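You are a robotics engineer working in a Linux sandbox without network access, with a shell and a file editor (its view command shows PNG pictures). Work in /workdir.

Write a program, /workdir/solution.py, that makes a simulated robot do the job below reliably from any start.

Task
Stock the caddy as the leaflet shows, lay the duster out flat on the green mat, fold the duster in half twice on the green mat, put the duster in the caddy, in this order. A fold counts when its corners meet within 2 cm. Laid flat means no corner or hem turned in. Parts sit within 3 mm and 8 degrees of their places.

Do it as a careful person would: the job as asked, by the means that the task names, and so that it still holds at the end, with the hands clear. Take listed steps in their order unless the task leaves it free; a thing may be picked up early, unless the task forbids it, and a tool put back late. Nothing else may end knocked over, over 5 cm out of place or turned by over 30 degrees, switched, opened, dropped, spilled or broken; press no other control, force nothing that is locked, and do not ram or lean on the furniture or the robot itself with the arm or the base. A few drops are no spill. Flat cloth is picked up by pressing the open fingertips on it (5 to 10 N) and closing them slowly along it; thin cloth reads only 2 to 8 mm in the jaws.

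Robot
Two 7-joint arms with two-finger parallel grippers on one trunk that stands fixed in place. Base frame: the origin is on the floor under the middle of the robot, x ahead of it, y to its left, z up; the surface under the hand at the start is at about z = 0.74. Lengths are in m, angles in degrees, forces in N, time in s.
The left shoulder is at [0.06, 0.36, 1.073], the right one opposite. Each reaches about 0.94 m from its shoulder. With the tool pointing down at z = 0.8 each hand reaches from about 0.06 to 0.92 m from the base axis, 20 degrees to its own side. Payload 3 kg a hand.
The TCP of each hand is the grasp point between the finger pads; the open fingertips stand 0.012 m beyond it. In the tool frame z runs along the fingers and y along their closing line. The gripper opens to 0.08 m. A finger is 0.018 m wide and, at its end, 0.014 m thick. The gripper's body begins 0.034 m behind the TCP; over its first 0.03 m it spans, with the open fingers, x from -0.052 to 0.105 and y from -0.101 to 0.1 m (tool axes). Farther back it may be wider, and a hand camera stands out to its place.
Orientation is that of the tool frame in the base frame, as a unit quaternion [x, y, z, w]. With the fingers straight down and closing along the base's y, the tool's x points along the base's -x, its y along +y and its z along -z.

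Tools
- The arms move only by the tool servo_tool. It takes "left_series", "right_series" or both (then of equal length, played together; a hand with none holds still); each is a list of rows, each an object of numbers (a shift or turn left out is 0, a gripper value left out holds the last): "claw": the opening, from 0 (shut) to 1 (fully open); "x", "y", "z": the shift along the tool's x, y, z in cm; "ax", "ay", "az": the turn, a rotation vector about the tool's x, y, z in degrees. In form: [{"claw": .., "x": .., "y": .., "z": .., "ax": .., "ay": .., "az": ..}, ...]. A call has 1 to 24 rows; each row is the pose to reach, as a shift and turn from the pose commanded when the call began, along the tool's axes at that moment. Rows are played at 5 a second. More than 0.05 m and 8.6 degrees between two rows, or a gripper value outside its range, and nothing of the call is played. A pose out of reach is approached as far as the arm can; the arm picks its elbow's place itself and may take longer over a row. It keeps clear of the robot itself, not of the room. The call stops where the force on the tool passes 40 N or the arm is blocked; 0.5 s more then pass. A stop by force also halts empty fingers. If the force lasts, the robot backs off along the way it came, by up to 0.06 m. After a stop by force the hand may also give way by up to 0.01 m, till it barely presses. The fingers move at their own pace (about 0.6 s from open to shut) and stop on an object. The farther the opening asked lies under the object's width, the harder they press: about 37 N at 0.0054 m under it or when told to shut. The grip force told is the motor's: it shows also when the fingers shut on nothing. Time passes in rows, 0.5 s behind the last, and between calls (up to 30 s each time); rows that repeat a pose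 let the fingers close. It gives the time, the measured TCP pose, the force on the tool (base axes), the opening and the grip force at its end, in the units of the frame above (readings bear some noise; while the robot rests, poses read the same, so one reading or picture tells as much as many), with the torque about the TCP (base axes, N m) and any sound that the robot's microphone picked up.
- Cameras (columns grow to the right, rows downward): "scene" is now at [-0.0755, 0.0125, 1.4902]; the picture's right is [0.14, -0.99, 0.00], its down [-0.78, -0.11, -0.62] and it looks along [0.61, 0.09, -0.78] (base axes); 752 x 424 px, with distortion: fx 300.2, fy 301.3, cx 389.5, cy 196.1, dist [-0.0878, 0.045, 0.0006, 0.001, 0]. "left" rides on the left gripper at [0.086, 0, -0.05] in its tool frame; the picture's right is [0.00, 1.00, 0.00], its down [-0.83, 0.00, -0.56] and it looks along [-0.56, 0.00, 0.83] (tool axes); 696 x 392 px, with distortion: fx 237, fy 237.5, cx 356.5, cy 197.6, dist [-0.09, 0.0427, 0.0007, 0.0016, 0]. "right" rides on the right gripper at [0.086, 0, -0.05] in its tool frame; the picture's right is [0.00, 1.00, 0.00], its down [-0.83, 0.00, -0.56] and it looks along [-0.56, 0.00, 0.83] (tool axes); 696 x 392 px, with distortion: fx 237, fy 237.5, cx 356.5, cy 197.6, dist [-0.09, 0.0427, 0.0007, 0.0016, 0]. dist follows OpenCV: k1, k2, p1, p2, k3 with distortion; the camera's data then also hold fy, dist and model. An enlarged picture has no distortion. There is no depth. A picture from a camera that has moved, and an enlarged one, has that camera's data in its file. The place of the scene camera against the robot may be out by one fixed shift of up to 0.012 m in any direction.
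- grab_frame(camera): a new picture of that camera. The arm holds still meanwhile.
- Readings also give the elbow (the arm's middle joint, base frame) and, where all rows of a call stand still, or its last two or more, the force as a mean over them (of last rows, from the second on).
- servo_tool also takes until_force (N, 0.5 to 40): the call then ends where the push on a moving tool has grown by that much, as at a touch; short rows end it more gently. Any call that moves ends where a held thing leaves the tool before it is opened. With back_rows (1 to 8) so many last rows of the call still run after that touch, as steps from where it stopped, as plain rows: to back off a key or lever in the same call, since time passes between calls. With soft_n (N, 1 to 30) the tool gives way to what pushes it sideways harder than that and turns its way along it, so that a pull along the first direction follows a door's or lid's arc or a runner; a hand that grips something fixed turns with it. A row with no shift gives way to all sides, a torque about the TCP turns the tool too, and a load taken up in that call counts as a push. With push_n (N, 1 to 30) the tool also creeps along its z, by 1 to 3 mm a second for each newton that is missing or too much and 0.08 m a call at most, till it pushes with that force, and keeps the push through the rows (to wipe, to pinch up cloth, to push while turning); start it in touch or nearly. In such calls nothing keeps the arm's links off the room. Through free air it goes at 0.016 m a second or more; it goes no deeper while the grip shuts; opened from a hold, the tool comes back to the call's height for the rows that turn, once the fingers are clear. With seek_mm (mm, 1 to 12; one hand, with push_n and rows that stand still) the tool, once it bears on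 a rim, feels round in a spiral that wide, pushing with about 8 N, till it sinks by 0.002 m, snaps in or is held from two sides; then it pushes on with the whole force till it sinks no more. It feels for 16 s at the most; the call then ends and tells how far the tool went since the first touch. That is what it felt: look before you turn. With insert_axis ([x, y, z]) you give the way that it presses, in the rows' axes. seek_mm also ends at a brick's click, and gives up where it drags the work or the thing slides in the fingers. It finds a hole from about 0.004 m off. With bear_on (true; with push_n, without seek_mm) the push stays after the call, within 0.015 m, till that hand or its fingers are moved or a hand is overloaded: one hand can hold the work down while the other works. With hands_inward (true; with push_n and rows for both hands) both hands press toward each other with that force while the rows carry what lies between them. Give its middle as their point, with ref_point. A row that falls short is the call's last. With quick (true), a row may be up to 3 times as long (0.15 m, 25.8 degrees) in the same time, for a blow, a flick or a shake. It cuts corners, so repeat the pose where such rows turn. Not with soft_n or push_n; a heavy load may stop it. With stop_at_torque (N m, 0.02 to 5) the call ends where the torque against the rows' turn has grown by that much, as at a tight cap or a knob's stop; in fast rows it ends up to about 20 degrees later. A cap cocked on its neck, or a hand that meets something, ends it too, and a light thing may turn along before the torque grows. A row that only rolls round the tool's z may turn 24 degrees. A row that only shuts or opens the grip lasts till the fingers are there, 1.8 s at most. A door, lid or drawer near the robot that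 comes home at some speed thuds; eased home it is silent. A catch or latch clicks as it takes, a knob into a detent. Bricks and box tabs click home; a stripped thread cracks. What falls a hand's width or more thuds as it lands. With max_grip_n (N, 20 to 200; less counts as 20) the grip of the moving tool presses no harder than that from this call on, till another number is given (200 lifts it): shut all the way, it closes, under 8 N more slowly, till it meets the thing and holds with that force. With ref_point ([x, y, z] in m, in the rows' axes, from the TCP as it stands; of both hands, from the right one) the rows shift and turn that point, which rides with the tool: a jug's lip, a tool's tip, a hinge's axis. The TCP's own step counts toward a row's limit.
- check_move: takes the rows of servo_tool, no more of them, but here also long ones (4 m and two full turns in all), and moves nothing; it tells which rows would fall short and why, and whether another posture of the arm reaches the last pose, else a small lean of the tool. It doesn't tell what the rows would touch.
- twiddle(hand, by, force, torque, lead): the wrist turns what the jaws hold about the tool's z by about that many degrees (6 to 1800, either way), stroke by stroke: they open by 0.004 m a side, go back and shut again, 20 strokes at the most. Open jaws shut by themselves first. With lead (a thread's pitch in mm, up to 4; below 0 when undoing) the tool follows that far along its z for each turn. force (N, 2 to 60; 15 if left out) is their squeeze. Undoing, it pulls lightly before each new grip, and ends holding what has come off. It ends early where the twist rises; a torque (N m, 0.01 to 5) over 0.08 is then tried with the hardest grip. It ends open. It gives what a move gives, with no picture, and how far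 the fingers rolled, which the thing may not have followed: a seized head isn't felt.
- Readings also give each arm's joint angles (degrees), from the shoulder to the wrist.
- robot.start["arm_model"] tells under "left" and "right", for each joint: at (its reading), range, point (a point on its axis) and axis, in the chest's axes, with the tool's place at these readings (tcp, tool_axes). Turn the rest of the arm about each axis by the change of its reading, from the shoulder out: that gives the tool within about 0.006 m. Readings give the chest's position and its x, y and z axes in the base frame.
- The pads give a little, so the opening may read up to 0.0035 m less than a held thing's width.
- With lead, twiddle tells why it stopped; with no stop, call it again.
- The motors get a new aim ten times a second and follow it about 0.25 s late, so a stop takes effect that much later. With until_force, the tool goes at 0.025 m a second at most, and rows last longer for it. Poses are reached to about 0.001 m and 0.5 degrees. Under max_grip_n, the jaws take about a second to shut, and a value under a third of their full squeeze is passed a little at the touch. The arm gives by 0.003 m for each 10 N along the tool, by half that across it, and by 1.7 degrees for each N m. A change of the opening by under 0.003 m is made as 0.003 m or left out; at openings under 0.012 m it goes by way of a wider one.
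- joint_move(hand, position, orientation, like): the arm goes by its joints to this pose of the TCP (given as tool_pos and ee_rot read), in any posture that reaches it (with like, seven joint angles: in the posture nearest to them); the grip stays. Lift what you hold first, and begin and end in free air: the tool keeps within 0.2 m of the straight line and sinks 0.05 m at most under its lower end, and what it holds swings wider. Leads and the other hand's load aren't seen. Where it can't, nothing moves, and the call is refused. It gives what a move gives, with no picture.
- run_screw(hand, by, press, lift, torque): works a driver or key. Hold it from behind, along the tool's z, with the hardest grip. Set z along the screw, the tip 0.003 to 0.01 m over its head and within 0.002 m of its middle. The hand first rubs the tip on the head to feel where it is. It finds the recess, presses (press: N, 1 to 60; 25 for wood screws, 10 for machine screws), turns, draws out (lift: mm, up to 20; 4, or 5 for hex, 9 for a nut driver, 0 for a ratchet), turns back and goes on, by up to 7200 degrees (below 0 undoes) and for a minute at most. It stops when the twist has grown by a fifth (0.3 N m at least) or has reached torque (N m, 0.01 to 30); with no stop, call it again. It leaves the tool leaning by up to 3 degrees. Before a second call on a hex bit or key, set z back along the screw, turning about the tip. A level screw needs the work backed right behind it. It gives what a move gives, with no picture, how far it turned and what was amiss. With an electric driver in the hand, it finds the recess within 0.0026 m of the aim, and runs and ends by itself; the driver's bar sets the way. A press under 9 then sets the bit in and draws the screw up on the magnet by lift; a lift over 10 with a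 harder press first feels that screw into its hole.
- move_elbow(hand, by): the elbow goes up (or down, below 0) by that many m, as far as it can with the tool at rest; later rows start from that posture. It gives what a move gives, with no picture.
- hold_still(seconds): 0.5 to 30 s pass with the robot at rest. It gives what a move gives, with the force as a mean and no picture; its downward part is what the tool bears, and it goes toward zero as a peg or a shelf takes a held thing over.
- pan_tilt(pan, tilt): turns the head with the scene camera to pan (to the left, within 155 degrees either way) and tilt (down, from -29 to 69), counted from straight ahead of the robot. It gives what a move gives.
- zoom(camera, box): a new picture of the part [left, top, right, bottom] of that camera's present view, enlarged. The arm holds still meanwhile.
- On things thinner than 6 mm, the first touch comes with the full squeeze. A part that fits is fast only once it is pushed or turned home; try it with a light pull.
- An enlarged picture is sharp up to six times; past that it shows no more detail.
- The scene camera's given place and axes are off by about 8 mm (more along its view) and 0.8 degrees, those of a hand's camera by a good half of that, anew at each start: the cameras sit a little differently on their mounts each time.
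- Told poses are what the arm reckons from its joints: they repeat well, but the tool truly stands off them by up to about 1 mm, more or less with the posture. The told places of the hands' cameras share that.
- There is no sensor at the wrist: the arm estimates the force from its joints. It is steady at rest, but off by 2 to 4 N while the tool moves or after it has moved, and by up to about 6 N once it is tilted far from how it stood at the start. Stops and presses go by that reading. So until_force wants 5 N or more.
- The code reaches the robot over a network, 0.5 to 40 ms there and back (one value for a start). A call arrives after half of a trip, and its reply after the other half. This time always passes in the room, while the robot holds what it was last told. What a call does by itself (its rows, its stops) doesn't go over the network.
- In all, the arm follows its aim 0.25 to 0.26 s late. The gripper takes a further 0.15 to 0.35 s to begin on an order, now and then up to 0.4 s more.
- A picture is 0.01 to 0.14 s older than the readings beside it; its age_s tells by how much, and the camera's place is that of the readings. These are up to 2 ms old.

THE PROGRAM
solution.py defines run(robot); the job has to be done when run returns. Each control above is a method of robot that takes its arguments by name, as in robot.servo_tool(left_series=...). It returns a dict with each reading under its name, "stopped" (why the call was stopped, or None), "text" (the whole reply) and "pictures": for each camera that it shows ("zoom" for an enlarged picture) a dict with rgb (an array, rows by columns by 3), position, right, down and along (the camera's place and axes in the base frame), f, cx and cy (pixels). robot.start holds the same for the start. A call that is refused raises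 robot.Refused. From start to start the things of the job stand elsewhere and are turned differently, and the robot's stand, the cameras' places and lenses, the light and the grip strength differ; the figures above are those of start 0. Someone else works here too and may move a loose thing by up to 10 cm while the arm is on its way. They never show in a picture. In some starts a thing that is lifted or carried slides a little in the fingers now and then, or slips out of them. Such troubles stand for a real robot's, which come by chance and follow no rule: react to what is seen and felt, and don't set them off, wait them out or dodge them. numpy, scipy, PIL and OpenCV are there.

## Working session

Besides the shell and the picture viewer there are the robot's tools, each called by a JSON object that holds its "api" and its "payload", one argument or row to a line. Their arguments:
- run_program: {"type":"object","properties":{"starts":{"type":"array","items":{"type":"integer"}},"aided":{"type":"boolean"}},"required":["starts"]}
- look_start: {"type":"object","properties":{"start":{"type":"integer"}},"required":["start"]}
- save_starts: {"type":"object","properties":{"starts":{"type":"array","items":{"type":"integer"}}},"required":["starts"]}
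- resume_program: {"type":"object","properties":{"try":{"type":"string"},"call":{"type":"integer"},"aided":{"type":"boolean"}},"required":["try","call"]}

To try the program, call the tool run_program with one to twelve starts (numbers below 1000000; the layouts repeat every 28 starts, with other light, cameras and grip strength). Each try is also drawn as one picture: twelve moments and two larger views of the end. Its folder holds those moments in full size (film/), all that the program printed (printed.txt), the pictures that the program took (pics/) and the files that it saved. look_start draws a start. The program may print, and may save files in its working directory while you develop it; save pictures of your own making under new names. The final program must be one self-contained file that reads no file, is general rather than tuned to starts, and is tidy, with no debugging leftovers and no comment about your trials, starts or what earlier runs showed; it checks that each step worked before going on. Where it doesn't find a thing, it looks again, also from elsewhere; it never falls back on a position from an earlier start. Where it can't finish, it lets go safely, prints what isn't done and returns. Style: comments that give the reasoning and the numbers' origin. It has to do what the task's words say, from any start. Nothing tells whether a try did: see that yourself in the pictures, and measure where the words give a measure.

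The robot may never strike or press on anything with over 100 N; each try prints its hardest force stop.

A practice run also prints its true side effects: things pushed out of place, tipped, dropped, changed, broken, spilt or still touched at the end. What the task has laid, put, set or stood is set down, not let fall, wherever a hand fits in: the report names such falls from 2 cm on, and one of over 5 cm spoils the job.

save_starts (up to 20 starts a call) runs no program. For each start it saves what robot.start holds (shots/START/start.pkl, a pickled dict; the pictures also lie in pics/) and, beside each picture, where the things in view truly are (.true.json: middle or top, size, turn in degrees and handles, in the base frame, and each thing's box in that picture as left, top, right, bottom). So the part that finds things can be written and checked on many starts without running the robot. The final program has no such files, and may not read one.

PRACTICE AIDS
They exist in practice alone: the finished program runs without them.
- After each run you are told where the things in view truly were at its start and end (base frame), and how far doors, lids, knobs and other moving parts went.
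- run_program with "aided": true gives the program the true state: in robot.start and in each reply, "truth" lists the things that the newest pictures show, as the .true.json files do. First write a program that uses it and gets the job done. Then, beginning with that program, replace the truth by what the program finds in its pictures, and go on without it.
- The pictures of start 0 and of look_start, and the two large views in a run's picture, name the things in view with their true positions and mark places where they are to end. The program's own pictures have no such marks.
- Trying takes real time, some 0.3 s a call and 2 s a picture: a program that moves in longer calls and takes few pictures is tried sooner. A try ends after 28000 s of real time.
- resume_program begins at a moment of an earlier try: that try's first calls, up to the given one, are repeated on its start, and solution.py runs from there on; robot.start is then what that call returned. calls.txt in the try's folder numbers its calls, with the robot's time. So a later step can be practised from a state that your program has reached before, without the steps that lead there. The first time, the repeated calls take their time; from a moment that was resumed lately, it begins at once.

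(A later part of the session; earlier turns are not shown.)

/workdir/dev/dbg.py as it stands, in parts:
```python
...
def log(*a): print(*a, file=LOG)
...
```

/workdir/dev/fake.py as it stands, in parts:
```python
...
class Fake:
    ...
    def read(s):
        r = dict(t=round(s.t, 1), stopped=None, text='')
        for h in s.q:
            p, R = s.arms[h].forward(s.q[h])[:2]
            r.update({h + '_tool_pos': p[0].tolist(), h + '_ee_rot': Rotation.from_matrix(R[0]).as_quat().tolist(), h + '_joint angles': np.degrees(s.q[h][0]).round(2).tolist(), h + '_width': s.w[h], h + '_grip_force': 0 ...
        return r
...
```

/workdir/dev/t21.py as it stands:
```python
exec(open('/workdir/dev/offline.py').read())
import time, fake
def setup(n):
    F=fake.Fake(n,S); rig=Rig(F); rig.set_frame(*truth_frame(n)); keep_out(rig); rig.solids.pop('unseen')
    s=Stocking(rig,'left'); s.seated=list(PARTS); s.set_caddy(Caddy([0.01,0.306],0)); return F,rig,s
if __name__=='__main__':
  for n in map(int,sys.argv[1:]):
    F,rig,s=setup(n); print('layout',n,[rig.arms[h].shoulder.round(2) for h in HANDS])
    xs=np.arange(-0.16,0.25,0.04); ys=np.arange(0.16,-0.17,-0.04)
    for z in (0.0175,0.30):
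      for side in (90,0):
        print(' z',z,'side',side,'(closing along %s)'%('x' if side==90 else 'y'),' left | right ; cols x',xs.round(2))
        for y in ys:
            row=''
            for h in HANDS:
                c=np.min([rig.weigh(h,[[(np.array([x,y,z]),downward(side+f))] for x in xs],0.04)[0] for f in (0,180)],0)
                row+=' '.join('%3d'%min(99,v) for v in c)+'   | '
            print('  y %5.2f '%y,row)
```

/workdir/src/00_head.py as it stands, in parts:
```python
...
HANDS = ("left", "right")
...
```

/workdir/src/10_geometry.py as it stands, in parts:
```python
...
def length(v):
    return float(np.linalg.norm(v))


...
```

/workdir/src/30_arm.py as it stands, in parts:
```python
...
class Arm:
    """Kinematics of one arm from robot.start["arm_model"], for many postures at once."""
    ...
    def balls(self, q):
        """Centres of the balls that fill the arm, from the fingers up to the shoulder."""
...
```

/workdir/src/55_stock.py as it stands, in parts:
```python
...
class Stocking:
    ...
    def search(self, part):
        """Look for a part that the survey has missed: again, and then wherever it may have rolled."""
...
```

View /workdir/view/m.png

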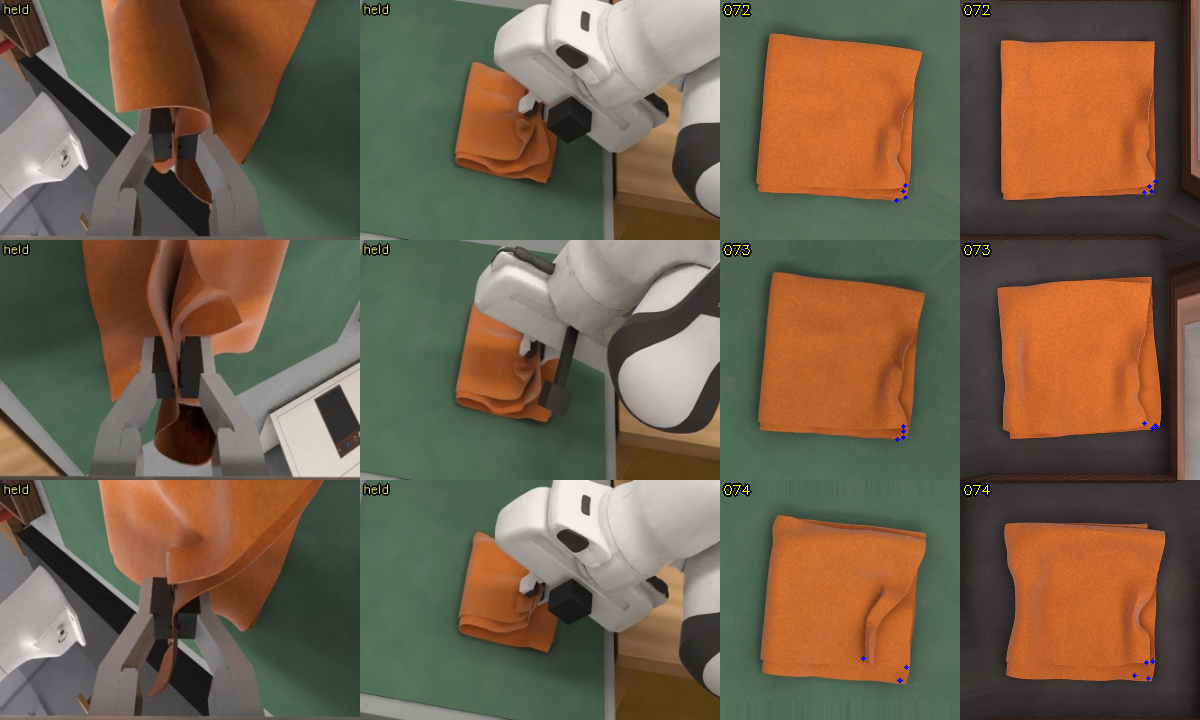

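```bash
cd /workdir; grep -n -A1 "meet the other\|take False" runs/071_start11/log.txt | cut -c1-330 | sed 's/servo_tool | //; s/out of reach, approached as far as the arm can//' | head -24; echo; sed -n '62,110p' runs/071_start23/log.txt | grep -v "truth\|pinch" | cut -c1-300 | sed 's/servo_tool | //; s/out of reach, approached as far as the arm can//' | head -30
```

```text
19: 131.5 call 60 take False [('right', [167.0, -26.0], 'slide', 40.0), ('left', [-126.0, -16.0], 'slide', 40.3)]
20- 142.1 call 65 LOOK area 0.571 mid [ 37. -13.] sides [257. 213. 283. 164.] short [17. 62.  3. 22.] real 219
--
85:   call 313 left hand : row 3 (row 3: the arm would meet the other arm; short by 0.007 m and 0.0 degrees) [('left', [-121.0, -106.0, 95.0], [0.0, 1.0, 1.0]), ('right', [83.0, -140.0, 91.0], [0.0, -1.0, 2.0])]
86-        model gap 0.041 [([-121.0, -106.0, 95.0], [53.7, 9.2, -0.1, 149.7, -2.6, 22.0, 46.1]), ([83.0, -140.0, 91.0], [9.3, 28.5, 25.9, 122.8, -21.3, 31.8, 60.5])]
87: 798.5 call 313 take False [('left', [-107.0, -92.0], 'slide', 33.5), ('right', [78.0, -124.0], 'slide', 32.5)]
88- 810.4 call 318 LOOK area 1.046 mid [ 4. -3.] sides [256. 258. 256. 257.] short [5. 8. 8. 9.] real 884
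--
109:   call 395 left hand : row 3 (row 3: the arm would meet the other arm; short by 0.009 m and 0.0 degrees) [('left', [-122.0, -96.0, 96.0], [-1.0, 2.0, 2.0]), ('right', [77.0, -138.0, 91.0], [-1.0, -1.0, 1.0])]
110-        model gap 0.039 [([-122.0, -96.0, 96.0], [54.5, 8.0, -1.4, 151.2, -2.5, 21.8, 43.7]), ([77.0, -138.0, 91.0], [11.2, 27.6, 24.4, 123.7, -19.2, 31.0, 61.0])]
111:1020.2 call 395 take False [('left', [-106.0, -83.0], 'slide', 33.0), ('right', [74.0, -121.0], 'slide', 32.8)]
112-1031.4 call 400 LOOK area 1.051 mid [4. 2.] sides [255. 258. 259. 258.] short [ 2.  8.  9. 13.] real 1136
--
117:   call 405 left hand : row 3 (row 3: the arm would meet the other arm; short by 0.01 m and 0.0 degrees) [('left', [-124.0, -95.0, 97.0], [0.0, -0.0, 1.0]), ('right', [78.0, -135.0, 90.0], [-2.0, -0.0, 1.0])]
118-        model gap 0.041 [([-124.0, -95.0, 97.0], [52.0, 7.6, 1.0, 151.6, -2.4, 21.8, 43.9]), ([78.0, -135.0, 90.0], [1.9, 31.0, 33.9, 122.2, -29.4, 33.7, 68.0])]
119:1059.7 call 405 take False [('left', [-107.0, -81.0], 'slide', 33.0), ('right', [75.0, -118.0], 'slide', 32.8)]
120-1070.2 call 410 LOOK area 1.053 mid [4. 2.] sides [255. 259. 259. 258.] short [ 2.  9.  9. 13.] real 1171
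--
125:   call 415 left hand : row 3 (row 3: the arm would meet the other arm; short by 0.01 m and 0.0 degrees) [('left', [-125.0, -94.0, 96.0], [-0.0, 0.0, 1.0]), ('right', [78.0, -134.0, 90.0], [1.0, -1.0, 1.0])]
126-        model gap 0.042 [([-125.0, -94.0, 96.0], [51.1, 7.6, 1.8, 151.8, -3.1, 21.7, 44.1]), ([78.0, -134.0, 90.0], [1.8, 31.1, 34.0, 122.3, -29.7, 33.3, 68.5])]
127:1098.7 call 415 take False [('left', [-107.0, -81.0], 'slide', 33.0), ('right', [75.0, -118.0], 'slide', 32.8)]
128-1109.1 call 420 LOOK area 1.052 mid [4. 2.] sides [255. 258. 259. 258.] short [ 2.  9.  9. 13.] real 1207
--
137:   call 432 left hand : row 14 (row 14: the arm would meet the other arm; short by 0.013 m and 0.0 degrees) [('left', [-130.0, -129.0, 274.0], [-1.0, 0.0, 1.0]), ('right', [70.0, -179.0, 283.0], [-1.0, -1.0, 0.0])]

   call 169 stopped in row 9 (left hand): the force on the tool changed by as much as was asked; the commanded pose now lies on the row's line, as far along as th [('left', [-156.0, -39.0, 310.0], [1.0, 2.0, -2.0]), ('right', [61.0, -256.0, 309.0], [0.0, -3.0, 1.0])]
        let go span 0.304 [('right', 1.6, [228.0, -87.0, 20.0]), ('left', 7.9, [13.0, 129.0, 20.0])]
 471.4 call 179 LOOK area 0.455 mid [103. -10.] sides [239. 370. 219.  13.] short [12. 41. 18. 12.] real 640
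        tips [([17, 138], 0.89, 'c1:10'), ([24, -76], 0.85, 'c2:1'), ([242, -85], 0.82, 'c3:24'), ([218, -97], 0.75, 'c3:1'), ([38, -87], 0.71, 'c0:1')]
        plan 2 span 0.183->0.323 SQUARE cost 5.0 (180, [0.027, -0.036], 12.4) cpu 4.5
        let go span 0.198 [('right', 0.0, [49.0, -64.0, 16.0]), ('left', 31.4, [19.0, 131.0, 35.0])]
 511.0 call 193 take False [('right', [48.0, -65.0], 'tip', 40.0), ('left', [27.0, 117.0], 'slide', 40.4)]
 517.4 call 197 LOOK area 0.457 mid [102. -12.] sides [254. 370. 222.   6.] short [10. 42. 16. 12.] real 687
        tips [([15, 137], 0.89, 'c1:10'), ([19, -78], 0.87, 'c2:1'), ([243, -84], 0.8, 'c3:25'), ([219, -98], 0.75, 'c3:2'), ([39, -91], 0.63, 'c0:1')]
        plan 2 span 0.177->0.323 SQUARE cost 5.5 (180, [0.027, -0.036], 12.4) cpu 4.5
        let go span 0.194 [('right', 0.0, [49.0, -62.0, 16.0]), ('left', 37.4, [21.0, 129.0, 34.0])]
 544.2 call 208 take False [('right', [48.0, -63.0], 'tip', 40.0), ('left', [32.0, 113.0], 'slide', 40.4)]
 550.4 call 212 LOOK area 0.459 mid [100. -12.] sides [261. 369. 227.  20.] short [ 3. 38. 18. 11.] real 732
        tips [([16, 138], 0.9, 'c1:10'), ([15, -77], 0.87, 'c2:1'), ([244, -81], 0.79, 'c3:25'), ([220, -99], 0.77, 'c3:3'), ([41, -92], 0.57, 'c0:1')]
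        plan 2 span 0.179->0.323 SQUARE cost 5.3 (180, [0.027, -0.036], 12.4) cpu 4.4
        plan 2 span 0.186->0.323 SQUARE cost 39.6 (84, [0.0, -0.018], 20.2) cpu 4.4
        plan 2 span 0.186->0.323 SQUARE cost 5.0 (180, [0.027, -0.036], 12.4) cpu 4.3
   call 220 left hand : row 4 (row 4: the arm would meet the other arm; short by 0.005 m and 0.0 degrees) [('left', [32.0, -60.0, 87.0], [3.0, 3.0, 0.0]), ('right', [221.0, -91.0, 82.0], [3.0, 0.0, 1.0])]
        model gap 0.047 [([32.0, -60.0, 87.0], [27.8, 13.2, -1.1, 145.6, 0.4, 21.2, -25.4]), ([221.0, -91.0, 82.0], [15.3, 66.2, 39.9, 63.2, -40.1, 62.6, -122.3])]
 595.2 call 220 take False [('left', [36.0, -60.0], 'tip', 30.4), ('right', [221.0, -76.0], 'slide', 31.4)]
 605.9 call 225 LOOK area 0.459 mid [100. -12.] sides [254. 366. 225.  11.] short [ 9. 36. 17. 11.] real 785
        tips [([15, 138], 0.89, 'c1:10'), ([14, -77], 0.87, 'c2:0'), ([243, -83], 0.78, 'c3:24'), ([220, -99], 0.77, 'c3:3'), ([40, -92], 0.56, 'c0:1')]
        plan 2 span 0.179->0.323 SQUARE cost 5.3 (180, [0.027, -0.036], 12.4) cpu 4.6
        plan 2 span 0.186->0.323 SQUARE cost 39.8 (84, [0.0, -0.018], 20.2) cpu 4.3
        plan 2 span 0.187->0.323 SQUARE cost 5.0 (180, [0.027, -0.036], 12.4) cpu 4.1
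        plan 2 span 0.186->0.323 SQUARE cost 1.4 (180, [0.027, -0.036], 12.4) cpu 4.5
        let go span 0.200 [('right', 0.0, [50.0, -65.0, 16.0]), ('left', 27.4, [31.0, 133.0, 35.0])]
 649.0 call 237 take False [('right', [49.0, -66.0], 'tip', 40.0), ('left', [27.0, 118.0], 'slide', 40.4)]
 655.5 call 241 LOOK area 0.458 mid [100. -13.] sides [259. 365. 218.  12.] short [ 6. 37. 13. 12.] real 853
        tips [([13, -75], 0.89, 'c2:0'), ([17, 138], 0.88, 'c1:8'), ([222, -100], 0.79, 'c3:4'), ([244, -79], 0.74, 'c3:26'), ([41, -92], 0.59, 'c0:2')]
```

```bash
cd /workdir; cat > dev/t30.py <<'E'
exec(open('/workdir/dev/t21.py').read().split("if __name__")[0])
import glob,re
F,rig,s=setup(0)
names=['tip','cam','plug','b0','b1','b2','b3','b4','w13','w18','w24','wrist','f25','f50','f75','elbow','u8','u4','sh']
seen=set()
for f in sorted(glob.glob('/workdir/runs/0[5-9]*/log.txt')):
    for l in open(f):
        if m:=re.search(r'model gap (\S+) (.*)',l):
            A=eval(m[2]); B=[rig.arms[h].balls(np.radians([a[1]]))[0] for h,a in zip(HANDS,A)]
            G=np.linalg.norm(B[0][:,None]-B[1],axis=-1)-Arm.RADII[:,None]-Arm.RADII
            key=(f,round(float(m[1]),2))
            if key in seen: continue
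            seen.add(key); o=np.dstack(np.unravel_index(np.argsort(G.ravel())[:5],G.shape))[0]
            print(f[14:25],[(names[i],names[j],int(1000*G[i,j])) for i,j in o], int(length(np.array(A[0][0])-A[1][0])))
E
python3 dev/t30.py | tail -32 | tr -d "'"
```

```text
056_start2/ [(w18, w24, 40), (w13, w18, 45), (b0, wrist, 49), (plug, w13, 49), (b0, w13, 52)] 162
056_start2/ [(w24, w18, 16), (w18, w13, 21), (w13, plug, 22), (w18, plug, 24), (w24, w13, 26)] 144
056_start5/ [(b0, w24, 33), (b0, wrist, 40), (b0, w18, 54), (b1, w24, 67), (b1, wrist, 70)] 273
056_start7/ [(wrist, b0, 53), (f25, b0, 78), (wrist, b1, 86), (w18, b0, 92), (b4, b0, 101)] 252
056_start9/ [(w18, wrist, 43), (w24, wrist, 52), (w13, wrist, 56), (b4, b0, 59), (w18, w18, 72)] 180
056_start9/ [(b4, plug, 51), (w18, wrist, 61), (b4, b1, 63), (w24, wrist, 64), (b4, w13, 65)] 194
057_start1/ [(b4, b4, 35), (b4, b3, 41), (b4, plug, 45), (wrist, w24, 47), (b3, b4, 48)] 182
057_start1/ [(plug, b4, 52), (wrist, b4, 54), (w13, b4, 56), (b3, b4, 60), (b4, b4, 60)] 189
057_start2/ [(plug, b4, 40), (tip, b4, 41), (b2, b4, 47), (b3, b4, 47), (w18, wrist, 47)] 182
057_start2/ [(w13, wrist, 50), (w18, wrist, 50), (w18, f25, 58), (plug, wrist, 59), (b4, b4, 63)] 215
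057_start20 [(plug, b4, 41), (w18, wrist, 46), (b1, b4, 47), (b0, b4, 48), (w24, wrist, 48)] 184
057_start22 [(plug, cam, 15), (b2, cam, 33), (b1, cam, 37), (w13, cam, 39), (b3, cam, 42)] 184
057_start23 [(b0, b0, 39), (b0, wrist, 52), (w18, f25, 63), (b0, b1, 64), (w18, wrist, 69)] 229
057_start9/ [(wrist, w24, 47), (b0, b4, 47), (wrist, w18, 50), (b0, b3, 63), (b1, b4, 73)] 189
067_start11 [(w18, wrist, 47), (w24, wrist, 49), (w13, wrist, 66), (w24, f25, 77), (w24, w24, 77)] 185
067_start2/ [(tip, b4, 43), (w13, wrist, 48), (w18, wrist, 52), (plug, b4, 53), (plug, wrist, 55)] 184
067_start2/ [(b4, b4, 46), (w18, f25, 47), (w18, wrist, 49), (w13, wrist, 52), (w24, f25, 54)] 218
067_start2/ [(w24, wrist, 66), (w18, wrist, 68), (w24, f25, 90), (w13, wrist, 90), (w18, w18, 90)] 200
067_start4/ [(b4, b4, 93), (w24, sh, 102), (w24, f25, 105), (wrist, sh, 111), (w24, f50, 119)] 306
067_start4/ [(w24, f25, 37), (w18, wrist, 41), (w24, wrist, 44), (plug, cam, 53), (w18, f25, 58)] 218
067_start4/ [(w24, f25, 29), (w18, wrist, 38), (w24, wrist, 38), (w18, f25, 53), (plug, cam, 54)] 221
067_start4/ [(plug, cam, 45), (w18, wrist, 48), (w24, wrist, 52), (w24, f25, 59), (b1, cam, 59)] 209
067_start9/ [(w18, wrist, 48), (w24, wrist, 51), (w13, wrist, 67), (w24, f25, 74), (w24, w24, 79)] 190
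071_start11 [(plug, cam, 41), (w18, wrist, 50), (w24, wrist, 53), (w24, f25, 57), (b2, cam, 57)] 206
071_start11 [(w24, wrist, 55), (w18, wrist, 56), (w24, f25, 70), (w13, wrist, 77), (w18, f25, 81)] 206
071_start2/ [(w18, wrist, 47), (w24, wrist, 49), (w13, wrist, 66), (w24, f25, 77), (plug, plug, 79)] 188
071_start23 [(b4, b0, 33), (w18, wrist, 44), (b3, b0, 46), (w24, wrist, 46), (w24, f25, 50)] 195
071_start23 [(w18, wrist, 46), (w24, wrist, 50), (w13, wrist, 64), (w24, f25, 66), (b4, b0, 66)] 191
071_start23 [(w18, wrist, 44), (w24, wrist, 48), (w24, f25, 55), (b4, b4, 55), (plug, b4, 57)] 205
071_start4/ [(w24, f25, 41), (w18, wrist, 42), (w24, wrist, 46), (plug, cam, 51), (w18, f25, 60)] 216
071_start4/ [(plug, cam, 51), (w18, wrist, 66), (w24, wrist, 66), (b1, cam, 67), (b2, cam, 68)] 218
071_start7/ [(b4, wrist, 56), (b4, f25, 72), (cam, w24, 75), (cam, w18, 80), (b3, wrist, 82)] 276
```

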